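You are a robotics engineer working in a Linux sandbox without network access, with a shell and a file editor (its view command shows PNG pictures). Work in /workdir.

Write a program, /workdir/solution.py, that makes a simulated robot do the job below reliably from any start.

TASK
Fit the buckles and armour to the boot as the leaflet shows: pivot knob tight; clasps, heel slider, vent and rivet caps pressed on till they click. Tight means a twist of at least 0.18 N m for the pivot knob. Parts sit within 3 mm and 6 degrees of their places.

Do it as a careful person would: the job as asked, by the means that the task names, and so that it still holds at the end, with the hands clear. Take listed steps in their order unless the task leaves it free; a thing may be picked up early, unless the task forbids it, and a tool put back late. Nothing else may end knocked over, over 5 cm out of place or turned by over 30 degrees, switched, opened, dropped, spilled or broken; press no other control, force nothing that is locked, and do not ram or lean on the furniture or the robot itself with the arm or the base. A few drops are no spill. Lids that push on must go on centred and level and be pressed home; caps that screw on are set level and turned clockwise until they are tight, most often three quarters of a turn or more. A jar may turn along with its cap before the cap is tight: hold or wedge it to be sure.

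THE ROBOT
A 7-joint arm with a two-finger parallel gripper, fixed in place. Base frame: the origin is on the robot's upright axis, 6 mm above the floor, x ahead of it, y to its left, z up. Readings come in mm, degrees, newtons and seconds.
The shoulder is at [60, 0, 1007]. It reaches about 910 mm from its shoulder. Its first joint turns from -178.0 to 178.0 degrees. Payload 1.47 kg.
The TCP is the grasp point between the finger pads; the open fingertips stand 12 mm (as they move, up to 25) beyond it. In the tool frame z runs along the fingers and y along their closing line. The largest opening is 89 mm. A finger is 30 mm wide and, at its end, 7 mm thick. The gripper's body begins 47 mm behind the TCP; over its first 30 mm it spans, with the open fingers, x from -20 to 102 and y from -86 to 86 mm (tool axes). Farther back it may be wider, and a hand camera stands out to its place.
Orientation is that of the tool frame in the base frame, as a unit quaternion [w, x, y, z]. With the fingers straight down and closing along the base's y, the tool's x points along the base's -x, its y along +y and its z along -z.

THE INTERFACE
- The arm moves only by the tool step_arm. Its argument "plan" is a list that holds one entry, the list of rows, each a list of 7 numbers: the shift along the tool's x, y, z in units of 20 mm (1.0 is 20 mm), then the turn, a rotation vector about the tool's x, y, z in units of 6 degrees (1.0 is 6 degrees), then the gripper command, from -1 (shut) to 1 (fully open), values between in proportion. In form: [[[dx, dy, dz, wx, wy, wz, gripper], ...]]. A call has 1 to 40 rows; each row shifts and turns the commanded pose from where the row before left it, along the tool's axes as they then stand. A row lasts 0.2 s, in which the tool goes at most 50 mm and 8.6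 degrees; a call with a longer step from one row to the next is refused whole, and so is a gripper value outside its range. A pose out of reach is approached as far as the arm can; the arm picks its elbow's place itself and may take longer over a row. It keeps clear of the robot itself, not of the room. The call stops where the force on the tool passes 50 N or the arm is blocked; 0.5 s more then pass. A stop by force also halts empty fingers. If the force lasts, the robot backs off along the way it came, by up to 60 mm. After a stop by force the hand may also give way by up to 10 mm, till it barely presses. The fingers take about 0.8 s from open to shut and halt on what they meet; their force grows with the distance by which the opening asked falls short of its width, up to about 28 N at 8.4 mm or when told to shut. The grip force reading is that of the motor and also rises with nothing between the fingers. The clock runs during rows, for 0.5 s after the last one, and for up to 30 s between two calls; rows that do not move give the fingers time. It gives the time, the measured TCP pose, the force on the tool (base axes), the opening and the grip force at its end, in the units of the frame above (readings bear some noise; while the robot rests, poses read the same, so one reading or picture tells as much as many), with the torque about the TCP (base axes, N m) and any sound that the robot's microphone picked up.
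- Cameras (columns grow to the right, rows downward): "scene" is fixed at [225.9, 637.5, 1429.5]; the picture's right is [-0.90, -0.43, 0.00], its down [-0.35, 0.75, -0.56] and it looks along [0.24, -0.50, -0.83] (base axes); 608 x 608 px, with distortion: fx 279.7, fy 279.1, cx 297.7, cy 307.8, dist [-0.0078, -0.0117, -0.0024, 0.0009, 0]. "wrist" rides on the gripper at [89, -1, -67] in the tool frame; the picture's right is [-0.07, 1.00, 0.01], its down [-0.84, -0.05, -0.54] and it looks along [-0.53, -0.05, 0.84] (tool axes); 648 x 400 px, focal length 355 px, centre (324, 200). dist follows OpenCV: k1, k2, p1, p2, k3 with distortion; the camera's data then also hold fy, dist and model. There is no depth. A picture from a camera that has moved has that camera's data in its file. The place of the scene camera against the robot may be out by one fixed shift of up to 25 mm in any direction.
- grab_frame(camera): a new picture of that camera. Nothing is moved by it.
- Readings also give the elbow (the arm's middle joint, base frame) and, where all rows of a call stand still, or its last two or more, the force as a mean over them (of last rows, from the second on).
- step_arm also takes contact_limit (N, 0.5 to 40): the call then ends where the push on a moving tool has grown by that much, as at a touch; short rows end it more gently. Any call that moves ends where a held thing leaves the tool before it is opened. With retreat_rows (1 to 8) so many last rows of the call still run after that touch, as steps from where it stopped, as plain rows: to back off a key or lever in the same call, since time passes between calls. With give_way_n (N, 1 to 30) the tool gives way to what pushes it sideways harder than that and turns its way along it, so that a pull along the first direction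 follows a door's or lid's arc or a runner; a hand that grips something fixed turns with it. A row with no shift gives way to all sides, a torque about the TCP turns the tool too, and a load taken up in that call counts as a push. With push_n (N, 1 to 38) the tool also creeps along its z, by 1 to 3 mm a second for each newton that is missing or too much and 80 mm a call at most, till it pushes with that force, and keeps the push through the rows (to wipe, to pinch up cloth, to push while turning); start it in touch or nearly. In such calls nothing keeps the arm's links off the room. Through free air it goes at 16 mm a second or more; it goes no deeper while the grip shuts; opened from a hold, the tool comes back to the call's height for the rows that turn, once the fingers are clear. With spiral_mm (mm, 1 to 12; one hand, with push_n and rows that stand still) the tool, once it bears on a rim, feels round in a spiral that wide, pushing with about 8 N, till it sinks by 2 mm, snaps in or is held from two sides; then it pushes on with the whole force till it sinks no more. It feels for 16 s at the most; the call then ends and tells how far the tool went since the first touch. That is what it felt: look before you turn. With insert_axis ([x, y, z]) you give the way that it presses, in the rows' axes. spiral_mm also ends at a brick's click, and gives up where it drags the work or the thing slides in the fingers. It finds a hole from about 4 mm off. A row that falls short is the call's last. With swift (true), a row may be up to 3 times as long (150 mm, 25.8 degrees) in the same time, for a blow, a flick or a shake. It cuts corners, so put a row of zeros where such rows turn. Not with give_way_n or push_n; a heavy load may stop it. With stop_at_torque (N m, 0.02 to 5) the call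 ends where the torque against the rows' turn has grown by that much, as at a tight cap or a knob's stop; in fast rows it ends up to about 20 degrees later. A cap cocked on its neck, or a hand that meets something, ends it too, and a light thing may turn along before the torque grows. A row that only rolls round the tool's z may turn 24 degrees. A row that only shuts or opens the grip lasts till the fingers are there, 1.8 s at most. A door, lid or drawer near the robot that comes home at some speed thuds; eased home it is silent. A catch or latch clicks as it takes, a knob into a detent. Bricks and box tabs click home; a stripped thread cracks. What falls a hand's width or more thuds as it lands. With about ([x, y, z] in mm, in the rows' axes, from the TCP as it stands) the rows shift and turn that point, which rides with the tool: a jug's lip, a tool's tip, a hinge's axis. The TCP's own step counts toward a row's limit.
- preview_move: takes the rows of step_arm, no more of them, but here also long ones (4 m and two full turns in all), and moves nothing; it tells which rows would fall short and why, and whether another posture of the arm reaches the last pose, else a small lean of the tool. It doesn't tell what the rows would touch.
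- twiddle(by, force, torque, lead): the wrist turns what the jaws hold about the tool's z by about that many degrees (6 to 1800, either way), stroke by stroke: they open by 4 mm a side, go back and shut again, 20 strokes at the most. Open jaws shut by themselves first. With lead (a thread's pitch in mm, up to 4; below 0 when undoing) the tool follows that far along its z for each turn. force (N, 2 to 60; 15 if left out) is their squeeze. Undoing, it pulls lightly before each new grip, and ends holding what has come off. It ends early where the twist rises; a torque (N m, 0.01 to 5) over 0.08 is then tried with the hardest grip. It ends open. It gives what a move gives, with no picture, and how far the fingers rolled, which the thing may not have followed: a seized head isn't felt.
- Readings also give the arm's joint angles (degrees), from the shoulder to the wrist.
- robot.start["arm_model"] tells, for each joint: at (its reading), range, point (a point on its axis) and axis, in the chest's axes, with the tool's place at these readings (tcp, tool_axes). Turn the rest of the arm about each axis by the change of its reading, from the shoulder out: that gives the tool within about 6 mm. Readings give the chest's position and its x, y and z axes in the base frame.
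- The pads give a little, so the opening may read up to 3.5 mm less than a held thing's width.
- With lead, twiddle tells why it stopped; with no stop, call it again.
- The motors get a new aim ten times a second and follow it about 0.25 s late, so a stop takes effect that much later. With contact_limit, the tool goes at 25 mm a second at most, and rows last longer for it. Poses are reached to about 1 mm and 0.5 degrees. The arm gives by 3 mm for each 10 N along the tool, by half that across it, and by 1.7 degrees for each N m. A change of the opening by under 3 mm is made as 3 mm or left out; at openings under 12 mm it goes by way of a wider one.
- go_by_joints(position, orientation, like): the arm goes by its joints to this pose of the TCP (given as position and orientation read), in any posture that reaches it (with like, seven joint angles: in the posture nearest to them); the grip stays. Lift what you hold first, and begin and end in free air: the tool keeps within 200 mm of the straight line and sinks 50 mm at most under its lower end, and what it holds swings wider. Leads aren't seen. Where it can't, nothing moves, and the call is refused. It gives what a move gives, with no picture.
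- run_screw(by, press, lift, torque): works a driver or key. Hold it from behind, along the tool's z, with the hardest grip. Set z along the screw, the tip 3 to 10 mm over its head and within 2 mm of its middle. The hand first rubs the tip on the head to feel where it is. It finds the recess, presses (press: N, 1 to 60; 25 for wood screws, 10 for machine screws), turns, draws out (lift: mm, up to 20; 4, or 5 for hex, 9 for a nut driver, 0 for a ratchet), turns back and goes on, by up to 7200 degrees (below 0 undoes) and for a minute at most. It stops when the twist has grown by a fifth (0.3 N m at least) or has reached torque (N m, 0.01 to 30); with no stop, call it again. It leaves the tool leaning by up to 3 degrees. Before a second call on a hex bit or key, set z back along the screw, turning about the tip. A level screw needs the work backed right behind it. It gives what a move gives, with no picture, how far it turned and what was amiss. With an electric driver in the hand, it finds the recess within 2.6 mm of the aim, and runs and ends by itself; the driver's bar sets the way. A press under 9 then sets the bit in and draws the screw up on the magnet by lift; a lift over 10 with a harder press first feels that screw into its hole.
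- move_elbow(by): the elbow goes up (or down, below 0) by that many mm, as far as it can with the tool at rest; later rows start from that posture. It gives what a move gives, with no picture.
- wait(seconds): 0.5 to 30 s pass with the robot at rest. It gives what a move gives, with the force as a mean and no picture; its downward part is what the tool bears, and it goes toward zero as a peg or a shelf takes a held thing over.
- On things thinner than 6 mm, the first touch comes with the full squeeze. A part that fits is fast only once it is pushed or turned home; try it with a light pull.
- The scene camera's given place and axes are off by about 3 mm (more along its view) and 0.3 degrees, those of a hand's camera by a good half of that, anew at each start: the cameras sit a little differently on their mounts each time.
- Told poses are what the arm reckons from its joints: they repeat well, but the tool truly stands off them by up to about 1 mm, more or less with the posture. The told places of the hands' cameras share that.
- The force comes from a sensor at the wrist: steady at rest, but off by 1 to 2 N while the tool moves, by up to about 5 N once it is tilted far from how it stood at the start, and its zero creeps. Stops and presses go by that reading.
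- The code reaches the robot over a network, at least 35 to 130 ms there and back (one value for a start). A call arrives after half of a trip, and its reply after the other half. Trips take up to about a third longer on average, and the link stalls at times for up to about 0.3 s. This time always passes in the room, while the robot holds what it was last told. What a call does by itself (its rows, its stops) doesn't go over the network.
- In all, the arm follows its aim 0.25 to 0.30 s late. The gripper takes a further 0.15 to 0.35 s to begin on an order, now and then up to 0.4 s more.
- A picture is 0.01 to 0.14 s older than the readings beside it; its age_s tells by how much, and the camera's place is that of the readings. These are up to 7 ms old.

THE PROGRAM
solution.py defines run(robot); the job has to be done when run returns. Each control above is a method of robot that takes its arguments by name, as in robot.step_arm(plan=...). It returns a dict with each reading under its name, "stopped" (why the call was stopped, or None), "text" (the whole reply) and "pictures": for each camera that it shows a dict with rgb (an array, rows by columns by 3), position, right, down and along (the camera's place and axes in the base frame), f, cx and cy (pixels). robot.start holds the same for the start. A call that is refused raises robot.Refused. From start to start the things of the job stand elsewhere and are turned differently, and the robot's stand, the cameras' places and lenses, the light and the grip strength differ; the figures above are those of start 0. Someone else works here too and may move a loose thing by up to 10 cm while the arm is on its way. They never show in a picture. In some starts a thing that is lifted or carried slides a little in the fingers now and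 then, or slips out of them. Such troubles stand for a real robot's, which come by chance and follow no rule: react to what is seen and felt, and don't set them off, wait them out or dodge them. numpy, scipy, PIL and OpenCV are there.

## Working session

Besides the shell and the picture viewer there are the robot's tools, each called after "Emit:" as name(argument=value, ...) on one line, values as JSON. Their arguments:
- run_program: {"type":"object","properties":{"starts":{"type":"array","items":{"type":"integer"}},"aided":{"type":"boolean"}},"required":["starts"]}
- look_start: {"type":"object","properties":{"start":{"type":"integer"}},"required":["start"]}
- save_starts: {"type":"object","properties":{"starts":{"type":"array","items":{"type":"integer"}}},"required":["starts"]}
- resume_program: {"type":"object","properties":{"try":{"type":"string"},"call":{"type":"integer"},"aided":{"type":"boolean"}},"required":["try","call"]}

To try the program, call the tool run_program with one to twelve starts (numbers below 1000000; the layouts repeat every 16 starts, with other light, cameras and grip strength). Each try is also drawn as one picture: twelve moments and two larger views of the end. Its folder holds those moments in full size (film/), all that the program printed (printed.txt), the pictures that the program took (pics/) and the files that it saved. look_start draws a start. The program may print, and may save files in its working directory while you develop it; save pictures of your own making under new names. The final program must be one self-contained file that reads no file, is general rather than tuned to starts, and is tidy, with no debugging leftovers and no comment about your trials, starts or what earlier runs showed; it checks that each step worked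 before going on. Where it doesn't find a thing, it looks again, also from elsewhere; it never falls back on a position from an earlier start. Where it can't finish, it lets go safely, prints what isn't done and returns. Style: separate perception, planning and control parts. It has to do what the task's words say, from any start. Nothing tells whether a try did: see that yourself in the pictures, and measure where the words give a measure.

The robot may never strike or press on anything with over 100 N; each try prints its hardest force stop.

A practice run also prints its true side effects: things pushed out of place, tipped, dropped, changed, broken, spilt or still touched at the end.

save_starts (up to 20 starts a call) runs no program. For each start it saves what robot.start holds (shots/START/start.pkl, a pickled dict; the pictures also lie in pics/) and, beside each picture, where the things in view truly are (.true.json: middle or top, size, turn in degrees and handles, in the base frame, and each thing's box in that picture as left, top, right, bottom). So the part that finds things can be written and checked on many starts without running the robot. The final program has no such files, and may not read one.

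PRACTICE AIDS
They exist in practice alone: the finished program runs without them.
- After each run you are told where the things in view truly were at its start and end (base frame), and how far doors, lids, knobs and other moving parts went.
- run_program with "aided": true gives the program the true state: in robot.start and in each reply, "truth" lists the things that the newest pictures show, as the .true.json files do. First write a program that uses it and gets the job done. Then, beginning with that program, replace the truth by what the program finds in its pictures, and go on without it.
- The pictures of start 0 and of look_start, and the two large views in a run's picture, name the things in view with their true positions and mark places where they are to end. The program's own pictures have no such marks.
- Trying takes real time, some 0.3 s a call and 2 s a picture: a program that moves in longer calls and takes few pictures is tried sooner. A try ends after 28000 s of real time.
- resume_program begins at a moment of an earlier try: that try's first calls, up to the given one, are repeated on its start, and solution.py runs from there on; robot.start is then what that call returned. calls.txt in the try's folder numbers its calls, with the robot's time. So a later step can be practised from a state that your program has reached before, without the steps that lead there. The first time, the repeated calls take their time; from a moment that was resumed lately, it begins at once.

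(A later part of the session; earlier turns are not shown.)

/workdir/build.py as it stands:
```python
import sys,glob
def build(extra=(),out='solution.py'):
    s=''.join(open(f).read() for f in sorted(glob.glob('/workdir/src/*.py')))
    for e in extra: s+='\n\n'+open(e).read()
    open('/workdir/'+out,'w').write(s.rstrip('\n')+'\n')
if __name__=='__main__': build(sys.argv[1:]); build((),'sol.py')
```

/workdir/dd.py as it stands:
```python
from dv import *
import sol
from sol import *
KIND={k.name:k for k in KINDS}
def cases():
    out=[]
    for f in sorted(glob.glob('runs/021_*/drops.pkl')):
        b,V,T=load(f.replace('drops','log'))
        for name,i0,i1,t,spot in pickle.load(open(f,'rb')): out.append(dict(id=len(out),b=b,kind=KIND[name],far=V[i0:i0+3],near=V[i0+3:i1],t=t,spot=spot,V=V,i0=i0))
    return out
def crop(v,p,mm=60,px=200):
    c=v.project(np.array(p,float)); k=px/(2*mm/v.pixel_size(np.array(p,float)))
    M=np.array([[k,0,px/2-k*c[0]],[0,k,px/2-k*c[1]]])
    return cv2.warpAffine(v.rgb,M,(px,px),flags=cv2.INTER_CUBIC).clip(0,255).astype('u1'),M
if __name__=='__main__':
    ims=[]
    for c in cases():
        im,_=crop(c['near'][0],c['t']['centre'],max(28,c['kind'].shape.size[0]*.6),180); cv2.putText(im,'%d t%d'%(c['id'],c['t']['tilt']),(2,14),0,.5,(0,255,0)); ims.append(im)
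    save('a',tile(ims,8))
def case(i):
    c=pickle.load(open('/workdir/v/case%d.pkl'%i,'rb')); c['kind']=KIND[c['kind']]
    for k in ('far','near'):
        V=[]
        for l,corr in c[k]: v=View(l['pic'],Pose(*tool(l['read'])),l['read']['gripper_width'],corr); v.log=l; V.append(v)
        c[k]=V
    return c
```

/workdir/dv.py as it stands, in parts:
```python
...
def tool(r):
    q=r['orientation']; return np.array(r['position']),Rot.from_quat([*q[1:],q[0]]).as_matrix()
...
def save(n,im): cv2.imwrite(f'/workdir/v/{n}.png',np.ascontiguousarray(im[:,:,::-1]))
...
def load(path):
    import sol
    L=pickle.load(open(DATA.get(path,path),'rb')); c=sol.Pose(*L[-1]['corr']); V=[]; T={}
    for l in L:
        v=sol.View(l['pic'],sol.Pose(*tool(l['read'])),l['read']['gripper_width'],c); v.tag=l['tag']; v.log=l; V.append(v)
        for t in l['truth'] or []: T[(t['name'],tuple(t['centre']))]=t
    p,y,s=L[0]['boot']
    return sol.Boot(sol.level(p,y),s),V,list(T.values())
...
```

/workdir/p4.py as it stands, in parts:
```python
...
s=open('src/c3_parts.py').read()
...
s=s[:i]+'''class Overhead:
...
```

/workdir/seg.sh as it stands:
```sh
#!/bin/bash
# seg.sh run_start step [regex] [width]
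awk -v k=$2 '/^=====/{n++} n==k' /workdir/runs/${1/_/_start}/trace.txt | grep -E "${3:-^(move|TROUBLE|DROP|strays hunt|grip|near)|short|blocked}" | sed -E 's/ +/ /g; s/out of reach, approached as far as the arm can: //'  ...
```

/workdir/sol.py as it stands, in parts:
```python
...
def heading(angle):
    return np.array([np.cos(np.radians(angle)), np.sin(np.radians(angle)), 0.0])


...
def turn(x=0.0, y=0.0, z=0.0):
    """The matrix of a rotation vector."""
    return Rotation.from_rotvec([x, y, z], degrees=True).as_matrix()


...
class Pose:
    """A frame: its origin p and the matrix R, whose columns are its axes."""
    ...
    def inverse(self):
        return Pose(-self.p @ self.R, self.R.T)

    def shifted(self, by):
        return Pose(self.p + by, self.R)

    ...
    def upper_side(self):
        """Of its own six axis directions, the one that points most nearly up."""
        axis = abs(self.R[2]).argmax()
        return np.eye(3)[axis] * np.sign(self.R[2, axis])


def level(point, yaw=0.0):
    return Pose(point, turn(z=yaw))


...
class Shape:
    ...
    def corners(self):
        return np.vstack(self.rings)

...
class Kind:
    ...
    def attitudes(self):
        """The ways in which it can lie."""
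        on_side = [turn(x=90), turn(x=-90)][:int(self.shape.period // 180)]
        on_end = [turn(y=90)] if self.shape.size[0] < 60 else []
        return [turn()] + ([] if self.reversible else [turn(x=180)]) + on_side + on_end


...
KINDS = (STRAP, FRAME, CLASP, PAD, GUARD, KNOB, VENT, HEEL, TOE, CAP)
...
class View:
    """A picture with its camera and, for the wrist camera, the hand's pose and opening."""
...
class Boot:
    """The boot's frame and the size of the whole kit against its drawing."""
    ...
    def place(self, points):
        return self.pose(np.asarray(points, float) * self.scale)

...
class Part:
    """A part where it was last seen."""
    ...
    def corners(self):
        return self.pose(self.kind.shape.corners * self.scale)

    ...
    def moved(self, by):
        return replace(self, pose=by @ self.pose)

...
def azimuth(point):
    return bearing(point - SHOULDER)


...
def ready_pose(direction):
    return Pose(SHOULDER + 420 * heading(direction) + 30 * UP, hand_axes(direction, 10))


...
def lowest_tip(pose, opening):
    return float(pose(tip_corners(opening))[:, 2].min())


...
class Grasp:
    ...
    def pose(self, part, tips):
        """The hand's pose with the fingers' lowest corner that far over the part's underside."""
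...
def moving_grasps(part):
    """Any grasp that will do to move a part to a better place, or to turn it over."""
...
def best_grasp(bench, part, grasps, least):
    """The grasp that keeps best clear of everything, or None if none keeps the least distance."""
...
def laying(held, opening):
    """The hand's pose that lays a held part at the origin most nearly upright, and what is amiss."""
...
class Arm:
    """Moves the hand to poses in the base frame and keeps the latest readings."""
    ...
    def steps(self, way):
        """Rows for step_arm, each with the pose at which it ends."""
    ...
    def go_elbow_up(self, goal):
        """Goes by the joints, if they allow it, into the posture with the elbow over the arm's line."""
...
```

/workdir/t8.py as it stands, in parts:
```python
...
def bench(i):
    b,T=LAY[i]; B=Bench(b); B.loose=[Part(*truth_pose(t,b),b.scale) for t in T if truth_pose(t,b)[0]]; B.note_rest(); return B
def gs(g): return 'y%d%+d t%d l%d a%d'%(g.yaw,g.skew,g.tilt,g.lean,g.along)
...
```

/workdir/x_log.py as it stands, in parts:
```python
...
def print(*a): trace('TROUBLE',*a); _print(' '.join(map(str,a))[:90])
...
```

```bash
cd /workdir && cat > split.py <<'E'
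import sys,pickle,os,glob,cv2,numpy as np
for f in sorted(glob.glob(f'runs/{sys.argv[1]}_*/log.pkl')):
    L=pickle.load(open(f,'rb')); d=f[:-7]+'L'; os.makedirs(d,exist_ok=True)
    for n,l in enumerate(L): np.save(f'{d}/{n}.npy',l['pic'].pop('rgb'))
    pickle.dump(L,open(d+'/meta.pkl','wb')); os.remove(f); del L
E
python3 split.py 029; cat > lg.py <<'E'
from dd import *
class Log:
    def __init__(s,name):
        s.d='runs/%s/L/'%name.replace('_','_start'); s.L=pickle.load(open(s.d+'meta.pkl','rb')); p,y,k=s.L[0]['boot']; s.b=Boot(level(p,y),k); s.c=Pose(*s.L[-1]['corr'])
    def __getitem__(s,n):
        l=s.L[n]; v=View(dict(l['pic'],rgb=np.load(s.d+'%d.npy'%n)),Pose(*tool(l['read'])),l['read']['gripper_width'],s.c); v.log=l; return v
E
sh(){ sed -n "/^#$2 /,/^#$3 /p" runs/029_start$1/trace.txt | grep -v "pic " | sed -E 's/ +/ /g; s/out of reach, approached as far as the arm can: //; s/F \[[^]]*\]//; s/\| stops.*//; s/\.[0-9]([],])/\1/g' | cut -c1-150; echo; }; sh 1 4076 4099; sh 2 742 757; sh 7 700 713
```

```text
#4076 come_down/travel 0 [256, 330, 942]  w 41.2 0.1 [24, -28, 33, 147, 22, 46, -19] stops so far: 1, the hardest at 83 N
#4077 go/follow 5 [255, 330, 827]  w 41.2 0.0 [21, -10, 41, 156, 18, 20, -15] stops so far: 1, the hardest at 83 N
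near 0.31 [ 0.18 -0.18 0.16] [ vent 0.31 t33 [-238, -182, 14] A]
#4079 go/follow 1 [257, 333, 807]  w 41.2 0.1 [19, -4, 42, 156, 13, 16, -17] stops so far: 1, the hardest at 83 N
#4080 go/follow 6 {'contact_limit': 4.0} [260, 338, 786]  w 41.2 0.0 [18, 3, 40, 155, -2, 11, -6] stops so far: 1, the hardest at 83 N
#4081 feel/follow 10 {'contact_limit': 2.5} [260, 337, 777]  w 41.2 0.0 [19, 5, 37, 155, -9, 9, -1] stops so far: 1, the hardest at 83 N
#4082 go/follow 1 [260, 338, 782]  w 41.2 0.0 [17, 4, 41, 155, -2, 10, -6] stops so far: 1, the hardest at 83 N
#4083 set_opening/follow 1 [260, 338, 783]  w 16.5 28.3 [17, 4, 41, 155, -2, 10, -6] stops so far: 1, the hardest at 83 N
grip -8.26 28.3 tips 0.9
low 70 0s
#4084 go/follow 2 [256, 329, 827]  w 16.5 27.7 [18, -10, 43, 155, 22, 22, -23] stops so far: 1, the hardest at 83 N
#4085 go/follow 26 [225, 341, 819]  w 16.5 28.4 [28, 2, 50, 145, -47, 45, 175] row 22 (row 22: joint 7 at its end (1 is at the shoulder); short by 1.0
#4086 go/follow 4 [220, 343, 818]  w 16.5 28.0 [165, 24, -84, 147, -17, 35, 175] row 4 (row 4: the arm would meet the robot's body; short by 2.0 mm an
#4087 go/follow 2 [220, 343, 818]  w 16.5 28.2 [165, 24, -84, 147, -17, 36, 175] row 1 (row 1: the arm would meet the robot's body; short by 1.0 mm an
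#4088 feel/follow 14 {'contact_limit': 3.0} [220, 343, 818]  w 16.5 27.8 [165, 24, -84, 147, -17, 36, 175] row 2 (row 2: the arm would meet the robot'
#4089 set_opening/follow 1 [220, 343, 817]  w 24.4 0.0 [165, 24, -84, 147, -17, 35, 175] stops so far: 1, the hardest at 83 N
#4090 go/follow 5 [220, 343, 817]  w 24.4 0.0 [165, 24, -84, 147, -17, 35, 175] row 1 (row 1: the arm would meet the robot's body; short by 20.0 mm an
TROUBLE air vent: the arm fell short
TROUBLE FAILED the air vent would not go on
#4091 set_opening/follow 1 [220, 343, 817]  w 88.5 0.1 [165, 24, -84, 147, -17, 35, 175] stops so far: 1, the hardest at 83 N
===== heel slider
#4092 get_clear/raise_elbow 0 {'by': 300} [220, 343, 817]  w 88.5 0.1 [165, 24, -84, 147, -17, 35, 175] row 1 
#4093 go/follow 5 [220, 343, 817]  w 88.5 0.1 [165, 24, -84, 147, -17, 35, 175] row 1 (row 1: the arm would meet the robot's body; short by 20.0 mm an
#4094 go/follow 4 [221, 344, 847]  w 88.8 0.1 [175, 22, -94, 146, -18, 41, 174] row 2 (row 2: the arm would meet the robot's body; short by 31.0 mm an
TROUBLE heel slider: the arm fell short
#4095 get_clear/raise_elbow 0 {'by': 300} [221, 344, 847]  w 88.8 0.0 [175, 22, -94, 146, -18, 41, 174] row 1 
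#4096 go/follow 4 [221, 343, 847]  w 88.5 0.0 [175, 22, -94, 146, -18, 41, 174] row 1 (row 1: joint 1, 7 at its end (1 is at the shoulder); short by 2
#4097 go/follow 3 [221, 343, 847]  w 88.8 0.0 [175, 22, -94, 146, -18, 41, 174] row 1 (row 1: the arm would meet the robot's body; short by 32.0 mm an
TROUBLE heel slider: the arm fell short
#4098 get_clear/raise_elbow 0 {'by': 300} [221, 343, 847]  w 88.8 0.1 [175, 22, -94, 146, -18, 41, 174] row 1 
#4099 go/follow 4 [221, 343, 847]  w 88.8 0.0 [175, 22, -94, 146, -18, 41, 174] row 1 (row 1: joint 1, 7 at its end (1 is at the shoulder); short by 2

#742 go/follow 21 [372, 395, 928]  w 37.6 0.0 [63, 14, 14, 142, 68, -49, -42] 
#744 go/follow 1 [373, 395, 928]  w 37.6 0.1 [63, 14, 14, 142, 68, -49, -42] 
#745 go/follow 2 [373, 394, 903]  w 37.6 0.0 [63, 18, 14, 143, 63, -52, -36] 
near 0.56 [-0.35 0.05 -0.01] [clasp 0.56 t175 [-195, -6, 129] A T d1.0 t91]
#747 go/follow 1 [389, 403, 893]  w 37.6 0.1 [62, 22, 13, 140, 60, -52, -35] 
#748 go/follow 6 {'contact_limit': 4.0} [408, 411, 885]  w 37.6 0.0 [60, 25, 12, 137, 57, -51, -35] 
#749 feel/follow 10 {'contact_limit': 2.5} [407, 412, 881]  w 37.6 0.1 [60, 25, 12, 137, 56, -51, -34] stopped in row 6: touch
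#750 go/follow 1 [407, 412, 881]  w 37.6 0.0 [60, 25, 12, 137, 57, -51, -34] 
#751 set_opening/follow 1 [407, 411, 883]  w 15.8 27.9 [60, 25, 11, 137, 57, -51, -35] 
grip -6.01 27.9 tips 5.4
low None 0s
#752 go/follow 3 [372, 396, 934]  w 15.5 27.7 [63, 13, 14, 142, 69, -49, -44] 
#753 go/follow 21 [309, 356, 940]  w 15.5 27.7 [46, 44, 43, 84, 128, -94, -175] row 17 (row 17: joint 6, 7 at its end (1 is at the shoulder); short by
#754 go/follow 4 [308, 355, 940]  w 15.5 27.5 [46, 44, 43, 84, 128, -95, -176] row 1 (row 1: joint 6, 7 at its end (1 is at the shoulder); short by 5.
TROUBLE buckle clasp: the arm fell short
#755 go/follow 2 [305, 357, 943]  w 15.5 27.7 [46, 44, 43, 84, 128, -95, -175] row 1 (row 1: joint 6, 7 at its end (1 is at the shoulder); short by 16
#756 go/follow 1 [305, 357, 943]  w 15.5 28.2 [46, 44, 43, 84, 128, -95, -175] 
low None 0s
#757 go/follow 1 [305, 357, 943]  w 15.5 27.7 [46, 44, 43, 84, 128, -95, -175] 

#700 go/follow 8 [198, 274, 964]  w 25.6 0.1 [40, -38, 16, 151, 18, 64, -64] 
#701 look_at/travel 0 [198, 275, 965]  w 25.6 0.0 [35, -40, 21, 150, 22, 65, -67] 
#703 go/follow 15 [239, 248, 964]  w 25.6 0.2 [9, -51, 41, 150, 29, 68, 20] 
#704 look_at/travel 0 [239, 249, 964]  w 25.6 0.0 [74, -38, -14, 151, -17, 62, 60] 
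strays examine [-120. -182. 30.] [clasp 0.51 t89 [-115, -177, 26] A T d1.5 t90] [clasp 0.45 t116 [-126, -177, 30] A T d11.9 t90] 2s
#706 go/follow 28 [447, 162, 955]  w 25.6 0.0 [100, -77, -84, 128, -23, 64, -75] 
#707 look_at/travel 0 [448, 161, 955]  w 25.6 0.0 [-19, 5, 16, 124, 50, 82, -133] 
#709 go/follow 40 [99, 164, 954]  w 25.6 0.1 [-60, 43, 175, 157, -26, 97, 105] row 40 (row 40: the arm would meet the robot's body; short by 6.0 mm an
#710 go/follow 6 [99, 164, 954]  w 25.6 0.1 [-60, 43, 175, 157, -26, 97, 105] row 1 (row 1: the arm would meet the robot's body; short by 15.0 mm and 
TROUBLE buckle clasp: the arm fell short
#711 get_clear/raise_elbow 0 {'by': 300} [99, 164, 954]  w 25.6 0.1 [-60, 43, 175, 157, -26, 97, 105] row 1
#712 go/follow 1 [99, 164, 954]  w 25.6 0.1 [-60, 43, 175, 157, -26, 97, 105] 
#713 travel/raise_elbow 0 {'by': 300} [99, 164, 954]  w 25.6 0.1 [-60, 43, 175, 157, -26, 97, 105] row 1
Traceback (most recent call last):
  File "/workdir/split.py", line 3, in <module>
    L=pickle.load(open(f,'rb')); d=f[:-7]+'L'; os.makedirs(d,exist_ok=True)
EOFError: Ran out of input
```

```bash
cd /workdir && ls runs/029_*/L/meta.pkl runs/029_*/log.pkl; ls runs/029_start12/pics | head -4; ls runs/029_start12/pics | wc -l; cat > xr.py <<'E'
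def run(robot):
    arm=Arm(robot); az=azimuth(arm.pose.p); arm.go_elbow_up(ready_pose(az)); print(arm.joints)
    for way in ([arm.aim@Pose([0,0,0],turn(z=a)) for a in (60,120)],[arm.aim@Pose([0,0,0],turn(z=a)) for a in (60,120,170,220)],[arm.aim.shifted(600*heading(az))]):
        rows,_=zip(*arm.steps(way)); r=robot.preview_move(plan=[list(rows)]); print(len(rows),{k:v for k,v in r.items() if k!='pictures'})
    try: print(robot.preview_move(plan=[[[0,0,0,0,0,.1,1]]*50])['text'])
    except robot.Refused as e: print(e)
E
python3 build.py xr.py
```

```text
runs/029_start1/L/meta.pkl
runs/029_start12/log.pkl
runs/029_start2/log.pkl
runs/029_start7/log.pkl
000_scene.json
000_scene.png
000_wrist.json
000_wrist.png
2068
```

Emit:
run_program(starts=[0], aided=true)

```text
start 0: the program ran to its end; ended at 4 s after 6 calls; force stops 0; side effects: none; picture: runs/030_start0/film.png
truly, at the start (base frame, mm): ratchet strap middle [82.0, 511.0, 748.0], turned -14.0 degrees; buckle frame middle [691.0, -10.0, 740.0], turned -32.0 degrees; ratchet strap middle [132.0, 499.0, 748.0], turned -14.0 degrees; buckle frame middle [238.0, 607.0, 740.0], turned -50.0 degrees; ratchet strap middle [181.0, 486.0, 748.0], turned -14.0 degrees; buckle frame middle [278.0, 544.0, 740.0], turned -45.0 degrees; ankle pad middle [602.0, 40.0, 738.0], turned -40.0 degrees; ankle guard middle [628.0, 128.0, 739.0], turned -54.0 degrees; toe slider middle [165.0, 642.0, 740.0], turned -23.0 degrees; buckle clasp middle [199.0, 412.0, 742.0], turned -47.0 degrees; buckle clasp middle [294.0, 412.0, 742.0], turned -20.0 degrees; buckle clasp middle [707.0, 139.0, 742.0], turned -55.0 degrees; pivot knob middle [591.0, -80.0, 741.0], turned -60.0 degrees; heel slider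 middle [742.0, 314.0, 741.0], turned -71.0 degrees; air vent middle [378.0, 228.0, 740.0], turned -76.0 degrees; rivet cap middle [572.0, -5.0, 740.0], turned -45.0 degrees
truly, at the end (base frame, mm): ratchet strap middle [82.0, 511.0, 748.0], turned -14.0 degrees; buckle frame middle [691.0, -10.0, 740.0], turned -32.0 degrees; ratchet strap middle [132.0, 499.0, 748.0], turned -14.0 degrees; buckle frame middle [238.0, 607.0, 740.0], turned -50.0 degrees; ratchet strap middle [181.0, 486.0, 748.0], turned -14.0 degrees; buckle frame middle [278.0, 544.0, 740.0], turned -45.0 degrees; ankle pad middle [602.0, 40.0, 738.0], turned -40.0 degrees; ankle guard middle [628.0, 128.0, 739.0], turned -54.0 degrees; toe slider middle [165.0, 642.0, 740.0], turned -23.0 degrees; buckle clasp middle [199.0, 412.0, 742.0], turned -47.0 degrees; buckle clasp middle [294.0, 412.0, 742.0], turned -20.0 degrees; buckle clasp middle [707.0, 139.0, 742.0], turned -55.0 degrees; pivot knob middle [591.0, -80.0, 741.0], turned -60.0 degrees; heel slider middle [742.0, 314.0, 741.0], turned -71.0 degrees; air vent middle [378.0, 228.0, 740.0], turned -76.0 degrees; rivet cap middle [572.0, -5.0, 740.0], turned -45.0 degrees
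es the last pose from here)', 'would fall short': 'row 7, 8, 9, 10, 11, 12, 13 (row 7: the arm is stretched; short by 31.0 mm and 0.0 degrees; no clear posture reaches the last pose from here)', 'truth': [{'name': 'ratchet strap', 'centre': [82.0, 511.0, 748.0], 'size': [17.0, 94.0, 5.0], 'yaw': -14.0, 'tilt': 0, 'foot_top_z': [745.0, 752.0]}, {'name': 'buckle frame', 'centre': [691.0, -10.0, 740.0], 'size': [24.0, 56.0, 11.0], 'yaw': -32.0, 'tilt': 0, 'foot_top_z': [734.0, 745.0]}, {'name': 'ratchet strap', 'centre': [132.0, 499.0, 748.0], 'size': [17.0, 94.0, 5.0], 'yaw': -14.0, 'tilt': 0, 'foot_top_z': [745.0, 752.0]}, {'name': 'buckle frame', 'centre': [238.0, 607.0, 740.0], 'size': [24.0, 56.0, 11.0], 'yaw': -50.0, 'tilt': 0, 'foot_top_z': [734.0, 745.0]}, {'name': 'ratchet strap', 'centre': [181.0, 486.0, 748.0], 'size': [17.0, 94.0, 5.0], 'yaw': -14.0, 'tilt': 0, 'foot_top_z': [745.0, 752.0]}, {'name': 'buckle frame', 'centre': [278.0, 544.0, 740.0], 'size': [24.0, 56.0, 11.0], 'yaw': -45.0, 'tilt': 0, 'foot_top_z': [734.0, 745.0]}, {'name': 'ankle pad', 'centre': [602.0, 40.0, 738.0], 'size': [47.0, 47.0, 8.0], 'yaw': -40.0, 'tilt': 0, 'foot_top_z': [734.0, 742.0]}, {'name': 'ankle guard', 'centre': [628.0, 128.0, 739.0], 'size': [81.0, 50.0, 9.0], 'yaw': -54.0, 'tilt': 0, 'foot_top_z': [734.0, 743.0]}, {'name': 'toe slider', 'centre': [165.0, 642.0, 740.0], 'size': [26.0, 70.0, 11.0], 'yaw': -23.0, 'tilt': 0, 'foot_top_z': [734.0, 745.0]}, {'name': 'buckle clasp', 'centre': [199.0, 412.0, 742.0], 'size': [16.0, 48.0, 16.0], 'yaw': -47.0, 'tilt': 0, 'foot_top_z': [734.0, 750.0]}, {'name': 'buckle clasp', 'centre': [294.0, 412.0, 742.0], 'size': [16.0, 48.0, 16.0], 'yaw': -20.0, 'tilt': 0, 'foot_top_z': [734.0, 750.0]}, {'name': 'buckle clasp', 'centre': [707.0, 139.0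, 742.0], 'size': [16.0, 48.0, 16.0], 'yaw': -55.0, 'tilt': 0, 'foot_top_z': [734.0, 750.0]}, {'name': 'pivot knob', 'centre': [591.0, -80.0, 741.0], 'size': [26.0, 26.0, 14.0], 'yaw': -60.0, 'tilt': 0, 'foot_top_z': [734.0, 748.0]}, {'name': 'heel slider', 'centre': [742.0, 314.0, 741.0], 'size': [29.0, 45.0, 13.0], 'yaw': -71.0, 'tilt': 0, 'foot_top_z': [734.0, 748.0]}, {'name': 'air vent', 'centre': [378.0, 228.0, 740.0], 'size': [25.0, 37.0, 12.0], 'yaw': -76.0, 'tilt': 0, 'foot_top_z': [734.0, 746.0]}, {'name': 'rivet cap', 'centre': [572.0, -5.0, 740.0], 'size': [15.0, 15.0, 11.0], 'yaw': -45.0, 'tilt': 0, 'foot_top_z': [734.0, 745.0]}]}
the rows must be a list of 1 to 40 entries
```

```bash
cd /workdir && sed -E "s/'truth'.*//" runs/030_start0/printed.txt | cut -c1-700; rm runs/029_start12/log.pkl; python3 split.py 029; sed -n "/^#713 /,/^#718 /p" runs/029_start7/trace.txt | cut -c1-200; sed -n 714,718p runs/029_start7/calls.txt | cut -c1-300; grep -m3 -h "joints allow" -r runs/00[1-4]*/printed.txt | cut -c1-300; python3 - <<'E'
import pickle,numpy as np
s=pickle.load(open('/workdir/shots/5/start.pkl','rb')); print(list(s)); print(s.get('joints allow'))
for k,v in s['arm_model'].items(): print(k,v)
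E
```

```text
[-1.370e+01 -1.920e+01 -1.000e-01  1.275e+02  1.000e-01  6.160e+01
 -2.000e-01]
16 {'stopped': None, 'text': 'every row is in reach', 'every row is in reach': '', 
30 {'stopped': None, 'text': 'every row is in reach', 'every row is in reach': '', 
13 {'stopped': None, 'text': 'would fall short: row 7, 8, 9, 10, 11, 12, 13 (row 7: the arm is stretched; short by 31.0 mm and 0.0 degrees; no clear posture reaches the last pose from here)', 'would fall short': 'row 7, 8, 9, 10, 11, 12, 13 (row 7: the arm is stretched; short by 31.0 mm and 0.0 degrees; no clear posture reaches the last pose from here)', 
the rows must be a list of 1 to 40 entries
#713 travel/raise_elbow 0 {'by': 300} [99.3, 164.7, 954.3] F [0.4, 0.7, -1.2] w 25.6 0.1 [-60, 43, 175, 157, -26, 97, 105] out of reach, approached as far as the arm can: row 1
#714 travel/follow 2  [99.5, 164.7, 1015.1] F [0.5, 0.8, -1.4] w 25.6 0.0 [-48, 46, 168, 148, -28, 111, 108] 
#715 look_at/travel 0  [158.1, 408.5, 1037.1] F [0.5, 0.8, -1.3] w 25.6 0.1 [74, -19, 2, 128, 1, 62, -1] 
#716 go/follow 3  [201.1, 442.3, 955.0] F [1.2, 0.8, -0.8] w 25.6 0.0 [71, -10, 1, 135, 1, 39, -1] 
#717 pic 215
move fetch [clasp 0.62 t0 [-259, -96, 8] T d2.4 t0] y0+0 t45 l0 a0 w17 c15 1s
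#718 set_opening/follow 1  [201.1, 442.0, 955.2] F [0.7, 0.9, -0.9] w 33.6 0.0 [71, -10, 1, 136, 0, 39, -1] 
714 1472.8 s step_arm
715 1477.0 s go_by_joints
716 1478.2 s step_arm
717 1478.3 s grab_frame
718 1481.4 s step_arm
joints allow a turn about the tool's z of: [60.0, -40.0]
dict_keys(['stopped', 'text', 'clock', 'position', 'orientation', 'force', 'ft_torque', 'gripper_width', 'finger_force', 'joint angles', 'elbow', "joints allow a turn about the tool's z of", 'chest position', 'chest axes', 'truth', 'pictures']) dict_keys([])
['stopped', 'text', 'clock', 'position', 'orientation', 'force', 'ft_torque', 'gripper_width', 'finger_force', 'joint angles', 'elbow', 'chest position', 'chest axes', 'pictures', 'arm_model']
None
at [87.85, -34.21, -45.0, 108.57, -23.58, 96.48, -134.61]
range [[-175.0, 175.0], [-116.0, 118.0], [-175.0, 175.0], [-3.0, 181.0], [-175.0, 175.0], [-95.0, 178.0], [-175.0, 175.0]]
point [[60.0, 0.0, 0.0], [60.0, 0.0, 0.0], [53.8, -164.6, 242.3], [92.1, -135.3, 263.2], [347.3, 79.6, 372.6], [347.3, 79.6, 372.6], [400.7, 133.7, 275.7]]
axis [[0.0, 0.0, 1.0], [-0.9993, 0.0376, 0.0], [-0.0211, -0.5618, 0.827], [-0.6846, 0.611, 0.3975], [0.6974, 0.7077, 0.1135], [-0.7123, 0.7019, 0.0001], [0.0004, 0.0005, -1.0]]
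slides [False, False, False, False, False, False, False]
tcp [400.8, 133.8, 125.9]
tool_axes [[-1.0, -0.0005, -0.0004], [-0.0005, 1.0, 0.0005], [0.0004, 0.0005, -1.0]]
```

```bash
cd /workdir && ./seg.sh 029_7 13 "^(move|TROUBLE|DROP|strays hunt|grip)" 150 | head -24; echo; ./seg.sh 029_12 13 "^(move|TROUBLE|DROP|strays hunt|grip)|blocked" 150 | head -22; echo; ./seg.sh 029_12 11 "^(move|TROUBLE|DROP|strays|grip)" 170 | head -8;  echo; ./seg.sh 029_12 6 "" 170 | head -14
```

```text
grip -0.38 28.3 tips 3.9
DROP air vent [ 147. -137. 204.]
TROUBLE air vent: DROP
strays hunt [ 61. -65. 58.] [ vent 0.76 t177 [144, -102, 7] A T d1.5 t180] 7s
move fetch [ vent 0.84 t178 [143, -101, 7] A T d1.5 t180] y90+0 t58 l0 a-8 w39 c17 0s
grip 0.02 28.2 tips 2.2
move fetch [ vent 0.82 t174 [227, -115, 6] A T d2.2 t180] y180+0 t-30 l0 a11 w27 c30 0s
grip -0.38 27.8 tips 3.4
move fetch [ vent 0.77 t177 [229, -97, 7] A T d1.5 t180] y180+0 t-30 l0 a11 w27 c30 0s
grip 0.12 28.1 tips 3.0
move fetch [ vent 0.76 t176 [227, -94, 6] A T d3.2 t180] y180+0 t-30 l0 a11 w27 c30 0s
grip 0.12 27.6 tips 4.0
move fetch [ vent 0.69 t175 [215, -80, 5] A T d3.5 t180] y0+0 t58 l0 a-11 w27 c20 0s
grip 0.12 27.7 tips 4.4
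move fetch [ vent 0.71 t176 [212, -129, 6] A T d2.6 t180] y0+0 t58 l0 a-11 w27 c30 0s
grip 0.12 28.0 tips 3.2
move fetch [ vent 0.70 t178 [217, -172, 6] A T d2.4 t180] y0+0 t-30 l0 a11 w27 c26 0s
grip 0.12 28.2 tips 3.9
TROUBLE air vent: it could not be taken upright
move fetch [ vent 0.81 t178 [216, -152, 7] A T d1.3 t180] y0+0 t58 l0 a-11 w27 c30 0s
grip 0.12 28.5 tips 2.9
move fetch [ vent 0.82 t177 [214, -187, 7] A T d1.1 t180] y0+0 t-30 l0 a11 w27 c30 0s
grip -0.38 28.1 tips 1.8
move fetch [ vent 0.76 t178 [216, -166, 7] A T d1.2 t180] y0+0 t58 l0 a-11 w27 c30 0s

strays hunt [ 0. 0. 58.] 4s
strays hunt [ 40. -70. 60.] 4s
strays hunt [20. 90. 60.] 3s
strays hunt [-170. 60. 60.] [ vent 0.50 t6 [-217, 33, 142] A] 6s
strays hunt [-170. -130. 60.] 6s
strays hunt [230. -0. 60.] [ vent 0.79 t0 [316, -176, 3] A T d3.1 t0] 6s
grip 0.08 28.5 tips 1.2
DROP air vent [ 284. -160. 201.]
TROUBLE air vent: DROP
strays hunt [ 188. -119. 58.] [ vent 0.71 t178 [259, -167, 6] A T d0.3 t180] 6s
move fetch [ vent 0.81 t178 [259, -167, 6] A T d0.3 t180] y0+0 t58 l0 a-11 w26 c30 0s
grip 0.08 27.5 tips 1.5
move fetch [ vent 0.80 t179 [288, -208, 6] A T d0.4 t180] y0+0 t-30 l0 a11 w26 c30 0s
grip 0.08 27.8 tips 1.3
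move fetch [ vent 0.76 t177 [275, -167, 5] A T d1.0 t180] y0+0 t58 l0 a-11 w26 c30 0s
grip 0.08 27.5 tips 1.8
move fetch [ vent 0.80 t179 [287, -207, 5] A T d0.5 t180] y0+0 t58 l0 a-11 w26 c30 0s
grip 0.08 28.5 tips 2.5
move fetch [ vent 0.78 t178 [289, -209, 5] A T d0.9 t180] y0+0 t58 l0 a-11 w26 c30 0s
grip 0.08 27.9 tips 1.4
move fetch [ vent 0.81 t179 [291, -205, 6] A T d0.7 t180] y0+0 t58 l0 a-11 w26 c30 0s
grip 0.08 28.2 tips 2.3

grip -0.13 27.9 tips 1.0
DROP ankle guard [110. -28. 204.]
TROUBLE ankle guard: DROP
strays hunt [-0. -0. 58.] 12s
strays hunt [ 40. -70. 60.] [guard 0.72 t178 [258, -80, 6] A T d1.9 t180] 12s
strays examine [258. -80. 6.] [guard 0.80 t179 [259, -80, 4] A T d0.2 t180] 8s
strays examine [259. -80. 4.] [guard 0.79 t179 [258, -80, 4] A T d0.4 t180] 8s
move fetch [guard 0.79 t179 [258, -80, 4] A T d0.4 t180] y180+0 t-30 l0 a-15 w52 c30 0s

move fetch [frame 0.94 t0 [-378, 5, 5] T d0.6 t0] y90+0 t0 l0 a0 w59 c14 0s
near 0.52 [0.02 0.01 0. ] [frame 0.52 t0 [-378, 5, 5] T d0.6 t0]
grip 0.2 27.3 tips 1.1
near 0.46 [ 0.12 -0.21 0. ] [frame 0.46 t0 [-283, -186, 5] T d0.8 t0]
grip 0.01 28.1 tips 0.8
DROP buckle frame [-126. 11. 208.]
TROUBLE buckle frame: DROP
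strays hunt [-113. 28. 58.] [frame 0.78 t28 [-133, 0, 131] A T d0.8 t29] 11s
move fetch [frame 0.62 t28 [-133, -1, 131] A T d0.6 t29] y0+15 t-12 l0 a-17 w31 c11 0s
near 0.34 [-0.05 0.19 -0.09] [frame 0.34 t28 [-133, -1, 131] A T d0.7 t29]
TROUBLE buckle frame: the fingers missed it
move fetch [frame 0.56 t6 [-140, 3, 127] A T d0.6 t8] y90+0 t-12 l0 a0 w59 c3 1s
near 0.64 [0.09 0.34 0.01] [frame 0.64 t6 [-140, 3, 127] A T d0.6 t8]
grip 0.2 27.1 tips 4.4
```

```bash
cd /workdir && awk '/^=====/{n++} n==13' runs/029_start12/trace.txt | sed -n '/^move/,$p' | grep -v "pic " | sed -E 's/ +/ /g; s/F \[[^]]*\]//' | cut -c1-150 | sed -n 8,22p; python3 build.py; cat > t36.py <<'E'
from t8 import *
B=bench(12); b=B.boot; B.loose=[]
for k in KINDS:
    for A in k.attitudes[1:]:
        p=Part(k,level(b.place([259,-120,0]),b.pose.yaw+20)@Pose(R=A),b.scale,astray=True); p=p.moved(Pose([0,0,b.table-p.corners[:,2].min()]))
        g=best_grasp(B,p,moving_grasps(p),2); h=p.moved(g.pose(p,1).inverse()); L,am=laying(h,g.width+8); q=h.moved(L)
        print(k.name,int(p.pose.tilt),p.pose.upper_side.astype(int),gs(g),'-> hand %.0f'%np.degrees(np.arcsin(L.R[2,0])),'part tilt %.0f'%q.pose.tilt,q.pose.upper_side.astype(int),'drop %.1f'%q.corners[:,2].min(),'tips %.1f'%lowest_tip(L,g.width+8))
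E
python3 t36.py
```

```text
#1859 go/follow 6 {'contact_limit': 4.0} [608.9, 71.4, 767.1]  w 43.2 0.1 [-17, 60, 10, 71, 36, 89, -138] 
#1860 feel/follow 10 {'contact_limit': 2.5} [609.1, 71.2, 762.0]  w 43.2 0.1 [-17, 61, 11, 71, 36, 88, -138] stopped in row 8: touch
#1861 go/follow 1 [609.0, 72.3, 764.0]  w 43.2 0.0 [-17, 60, 11, 72, 36, 88, -138] 
#1862 set_opening/follow 1 [608.9, 72.4, 764.0]  w 26.8 27.5 [-17, 60, 11, 72, 36, 88, -138] 
grip 0.08 27.5 tips 1.5
low 97 0s
#1863 go/follow 3 [624.1, 38.6, 793.0]  w 26.8 28.1 [-20, 62, 10, 63, 34, 95, -136] 
#1864 go/follow 20 [641.5, 106.9, 833.6]  w 26.8 28.2 [30, 63, -22, 48, -6, 98, -37] 
#1865 go/follow 2 [642.4, 106.8, 812.0]  w 26.8 27.9 [29, 66, -21, 46, -6, 99, -37] 
#1866 feel/follow 15 {'contact_limit': 3.0} [623.6, 82.1, 781.4]  w 26.8 28.3 [28, 67, -20, 50, -7, 98, -39] 
#1867 feel/follow 7 {'contact_limit': 3.0} [623.9, 82.4, 777.8]  w 26.8 28.1 [28, 68, -22, 49, -6, 98, -40] stopped in row 7: touch
#1868 set_opening/follow 1 [623.9, 82.4, 777.8]  w 34.7 0.2 [28, 68, -22, 49, -6, 98, -40] 
#1869 go/follow 7 [641.6, 107.0, 944.9]  w 34.7 0.0 [31, 52, -24, 48, -8, 103, -38] 
#1870 go/follow 12 [548.2, 68.0, 953.9]  w 35.3 0.0 [38, -6, -30, 130, -6, 39, 6] 
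#1871 look_at/travel 0 [547.4, 67.6, 953.0]  w 34.7 0.0 [16, -5, -8, 130, -2, 39, 3] 
ratchet strap 179 [ 0  0 -1] y0+0 t-30 l0 a0 -> hand 68 part tilt 82 [1 0 0] drop 0.0 tips 23.8
ratchet strap 89 [0 1 0] y0-30 t0 l0 a0 -> hand 68 part tilt 62 [1 0 0] drop 0.0 tips 26.2
ratchet strap 89 [ 0 -1  0] y0+30 t0 l0 a0 -> hand 68 part tilt 62 [1 0 0] drop -0.0 tips 26.2
buckle frame 179 [ 0  0 -1] y0+0 t-30 l0 a0 -> hand 64 part tilt 86 [1 0 0] drop 0.0 tips 5.2
buckle frame 89 [0 1 0] y90+0 t58 l0 a-3 -> hand -32 part tilt 0 [0 0 1] drop 5.3 tips 0.0
buckle frame 89 [-1  0  0] y270+0 t-30 l0 a3 -> hand 60 part tilt 0 [0 0 1] drop 15.1 tips 0.0
buckle clasp 179 [ 0  0 -1] y0+0 t-30 l0 a0 -> hand 62 part tilt 88 [1 0 0] drop 0.0 tips 1.4
buckle clasp 89 [0 1 0] y90+0 t58 l0 a-4 -> hand -32 part tilt 0 [0 0 1] drop 1.5 tips 0.0
buckle clasp 89 [-1  0  0] y270+0 t-30 l0 a0 -> hand 60 part tilt 0 [0 0 1] drop 16.0 tips 0.0
ankle pad 89 [-1  0  0] y90+0 t-30 l0 a2 -> hand 60 part tilt 0 [0 0 1] drop 17.2 tips 0.0
ankle guard 179 [ 0  0 -1] y0+0 t-30 l0 a15 -> hand 70 part tilt 80 [1 0 0] drop 0.0 tips 33.1
ankle guard 89 [0 1 0] y0-30 t-12 l0 a15 -> hand 70 part tilt 60 [1 0 0] drop 0.0 tips 28.9
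ankle guard 89 [ 0 -1  0] y0+30 t-12 l0 a15 -> hand 70 part tilt 60 [1 0 0] drop 0.0 tips 28.9
pivot knob 179 [ 0  0 -1] y105+0 t58 l0 a-4 -> hand -38 part tilt 84 [0 1 0] drop -0.0 tips 1.1
pivot knob 89 [-1  0  0] y90+0 t-30 l0 a4 -> hand 60 part tilt 0 [0 0 1] drop 12.6 tips 0.0
air vent 179 [ 0  0 -1] y0+0 t-30 l0 a11 -> hand 64 part tilt 86 [1 0 0] drop 0.0 tips 6.9
air vent 89 [0 1 0] y90+0 t58 l0 a-4 -> hand -32 part tilt 0 [0 0 1] drop 4.4 tips 0.0
air vent 89 [-1  0  0] y270+0 t-30 l0 a4 -> hand 60 part tilt 0 [0 0 1] drop 13.4 tips 0.0
heel slider 179 [ 0  0 -1] y0+0 t-30 l0 a0 -> hand 62 part tilt 88 [1 0 0] drop 0.6 tips 0.2
heel slider 89 [0 1 0] y90+0 t58 l0 a-4 -> hand -32 part tilt 0 [0 0 1] drop 3.3 tips 0.0
heel slider 89 [-1  0  0] y270+0 t-30 l0 a4 -> hand 60 part tilt 0 [0 0 1] drop 12.5 tips 0.0
toe slider 89 [0 1 0] y90+0 t58 l0 a-3 -> hand -32 part tilt 0 [0 0 1] drop 4.6 tips 0.0
rivet cap 179 [ 0  0 -1] y105+0 t58 l0 a-2 -> hand -38 part tilt 84 [0 1 0] drop 7.1 tips 0.0
rivet cap 89 [-1  0  0] y90+0 t-30 l0 a3 -> hand 60 part tilt 0 [0 0 1] drop 15.0 tips 0.0
```

```bash
cd /workdir && R="^(move|TROUBLE|DROP|strays hunt.*T d|check|second)|passes|force on"; for k in "12 5" "12 8" "12 9" "12 16" "7 5" "7 6"; do echo "--$k"; ./seg.sh 029_$k "$R" 140 | uniq | head -9; done
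```

```text
--12 5
DROP buckle frame [312. -69. 201.]
TROUBLE buckle frame: DROP
strays hunt [202. -46. 58.] [frame 0.90 t1 [280, -58, 4] A T d1.1 t0] 12s
check 0.86 [ 0.19 -0.04 0. ] -0.14 T [0.4 0.6 0. ] tilt 0
--12 8
DROP buckle clasp [-341. -5. 205.]
TROUBLE buckle clasp: DROP
strays hunt [-235. 15. 58.] [clasp 0.51 t175 [-386, -3, 7] A T d1.3 t180] 11s
move fetch [clasp 0.85 t178 [-386, -3, 7] A T d1.2 t180] y90+0 t-22 l0 a5 w51 c18 1s
TROUBLE buckle clasp: the arm fell short
--12 9
move fetch [clasp 0.59 t179 [96, -12, 108] A] None 3s
move drag [clasp 0.59 t179 [96, -12, 124] A] None 0s
TROUBLE buckle clasp: the hand can't get at it
move fetch [clasp 0.47 t178 [96, -11, 108] A] None 3s
move drag [clasp 0.47 t178 [96, -11, 124] A] None 0s
TROUBLE buckle clasp: the hand can't get at it
move fetch [clasp 0.49 t179 [96, -14, 108] A] None 3s
move drag [clasp 0.49 t179 [96, -14, 124] A] None 0s
TROUBLE buckle clasp: the hand can't get at it
--12 16
move fetch [t cap 0.97 t0 [231, 53, 6] T d0.5 t0] y30+0 t12 l0 a0 w15 c30 0s
DROP rivet cap [202. -35. 202.]
TROUBLE rivet cap: DROP
move fetch [t cap 0.82 t0 [337, 111, 6] T d0.6 t0] y15+0 t30 l0 a-2 w15 c30 0s
--7 5
DROP buckle frame [ 56. -22. 205.]
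TROUBLE buckle frame: DROP
strays hunt [20. 90. 60.] [frame 0.54 t17 [77, -28, 125] A T d0.9 t24] 10s
move fetch [frame 0.53 t21 [77, -30, 122] A T d3.2 t24] y270+0 t0 l0 a0 w60 c3 1s
TROUBLE buckle frame: the fingers met something
move fetch [frame 0.62 t22 [76, -29, 123] A T d2.8 t24] y0+0 t12 l0 a0 w25 c16 0s
check 0.76 [ 0.01 0.81 -0. ] -0.41 T [ 1.1 0.9 -2.5] tilt 0
--7 6
strays hunt [-430. 20. 60.] [frame 0.58 t32 [-200, 27, 121] A] [frame 0.52 t14 [-313, -10, 109] A T d15.4 t0] 9s
strays hunt [-430. -150. 60.] [frame 0.49 t3 [-311, -12, 106] A T d13.7 t0] 7s
strays hunt [-560. -40. 60.] [frame 0.49 t40 [-317, -5, 114] A T d21.8 t0] 6s
TROUBLE FAILED no buckle frame was found
```

```bash
cd /workdir && R="^(move|TROUBLE|DROP|strays hunt.*T d|second)"; for k in "1 1" "1 2" "1 3" "1 4" "1 5" "1 12"; do echo "--$k"; ./seg.sh 029_$k "$R" 130 | uniq | head -8; done; grep -m1 -B3 "stops so far" runs/029_start1/trace.txt | cut -c1-250
```

```text
--1 1
DROP ratchet strap [-346. -89. 209.]
TROUBLE ratchet strap: DROP
strays hunt [-250. -28. 63.] [strap 0.75 t170 [-303, -73, 11] A T d1.0 t171] 23s
move fetch [strap 0.62 t170 [-303, -73, 8] A T d2.0 t171] y180+0 t-30 l0 a27 w17 c13 0s
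TROUBLE ratchet strap: it slipped out of the fingers
move fetch [strap 0.78 t170 [-294, -74, 8] A T d2.1 t168] y180+0 t-30 l0 a27 w17 c8 1s
TROUBLE ratchet strap: the fingers missed it
move fetch [strap 0.77 t173 [-281, -74, 8] A T d2.5 t173] y180+15 t-30 l0 a27 w23 c10 1s
--1 2
DROP ratchet strap [-263. -65. 210.]
TROUBLE ratchet strap: DROP
strays hunt [-170. -130. 60.] [strap 0.75 t5 [-222, -26, 118] A T d8.8 t0] [strap 0.74 t174 [-186, -135, 2] A T d0.9 t180] 23s
move fetch [strap 0.72 t176 [-186, -135, 1] A T d1.9 t180] y0+15 t-30 l0 a0 w23 c14 0s
move fetch [strap 0.64 t175 [-185, -179, 2] A T d1.5 t180] y0+0 t-30 l0 a0 w17 c14 0s
--1 3
move fetch [strap 0.44 t0 [-266, -136, 2] T d6.5 t55] y0+0 t22 l0 a27 w17 c5 1s
TROUBLE ratchet strap: the fingers missed it
strays hunt [-430. -150. 60.] [strap 0.52 t21 [-270, -138, 14] A T d6.3 t90] 20s
strays hunt [-266. -137. 63.] [strap 0.78 t38 [-161, -24, 120] A T d6.2 t0] 20s
strays hunt [-430. -150. 60.] [strap 0.56 t20 [-269, -139, 12] A T d4.9 t90] 22s
strays hunt [-430. 20. 60.] [strap 0.57 t161 [-267, -139, 2] A T d7.2 t90] 18s
move fetch [strap 0.35 t0 [26, -96, 2]] None 2s
move drag [strap 0.35 t0 [26, -96, 7]] None 2s
--1 4
DROP buckle frame [-288. 26. 211.]
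TROUBLE buckle frame: DROP
strays hunt [-247. 28. 63.] [frame 0.68 t10 [-258, 82, 7] A T d1.5 t0] [frame 0.60 t39 [-198, -181, 95] A] 12s
move fetch [frame 0.81 t0 [-256, 82, 5] T d0.9 t0] None 7s
move drag [frame 0.81 t0 [-256, 82, 16] T d9.8 t0] None 1s
TROUBLE buckle frame: the hand can't get at it
move fetch [frame 0.82 t0 [-256, 83, 5] T d0.8 t0] None 7s
move drag [frame 0.82 t0 [-256, 83, 16] T d9.8 t0] None 1s
--1 5
move fetch [frame 0.82 t0 [-257, 83, 5] T d0.8 t0] None 7s
move drag [frame 0.82 t0 [-257, 83, 16] T d9.8 t0] None 1s
TROUBLE buckle frame: the hand can't get at it
move fetch [frame 0.80 t0 [-257, 82, 5] T d0.9 t0] None 8s
move drag [frame 0.80 t0 [-257, 82, 16] T d9.8 t0] None 1s
TROUBLE buckle frame: the hand can't get at it
move fetch [frame 0.83 t0 [-256, 83, 5] T d0.9 t0] None 7s
move drag [frame 0.83 t0 [-256, 83, 16] T d9.8 t0] None 1s
--1 12
TROUBLE FAILED no pivot knob was found
#2320 go/follow 6  [278.5, 348.1, 815.8] F [-1.1, 0.6, 0.9] w 33.6 0.1 [88, -1, -22, 157, 46, 0, -45] 
#2321 pic 749
near 0.6 [-2.5   1.05  0.  ] [clasp 0.60 t0 [-247, -138, 8] T d1.7 t0]
#2322 go/follow 1  [287.6, 337.8, 785.1] F [-1.4, -0.4, 4.0] w 33.6 0.1 [47, 7, 22, 153, 67, -7, -66] stops so far: 1, the hardest at 83 N | stopped in row 1: the force on the tool passed its limit at 83 N (the readings are from after the stop)
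```

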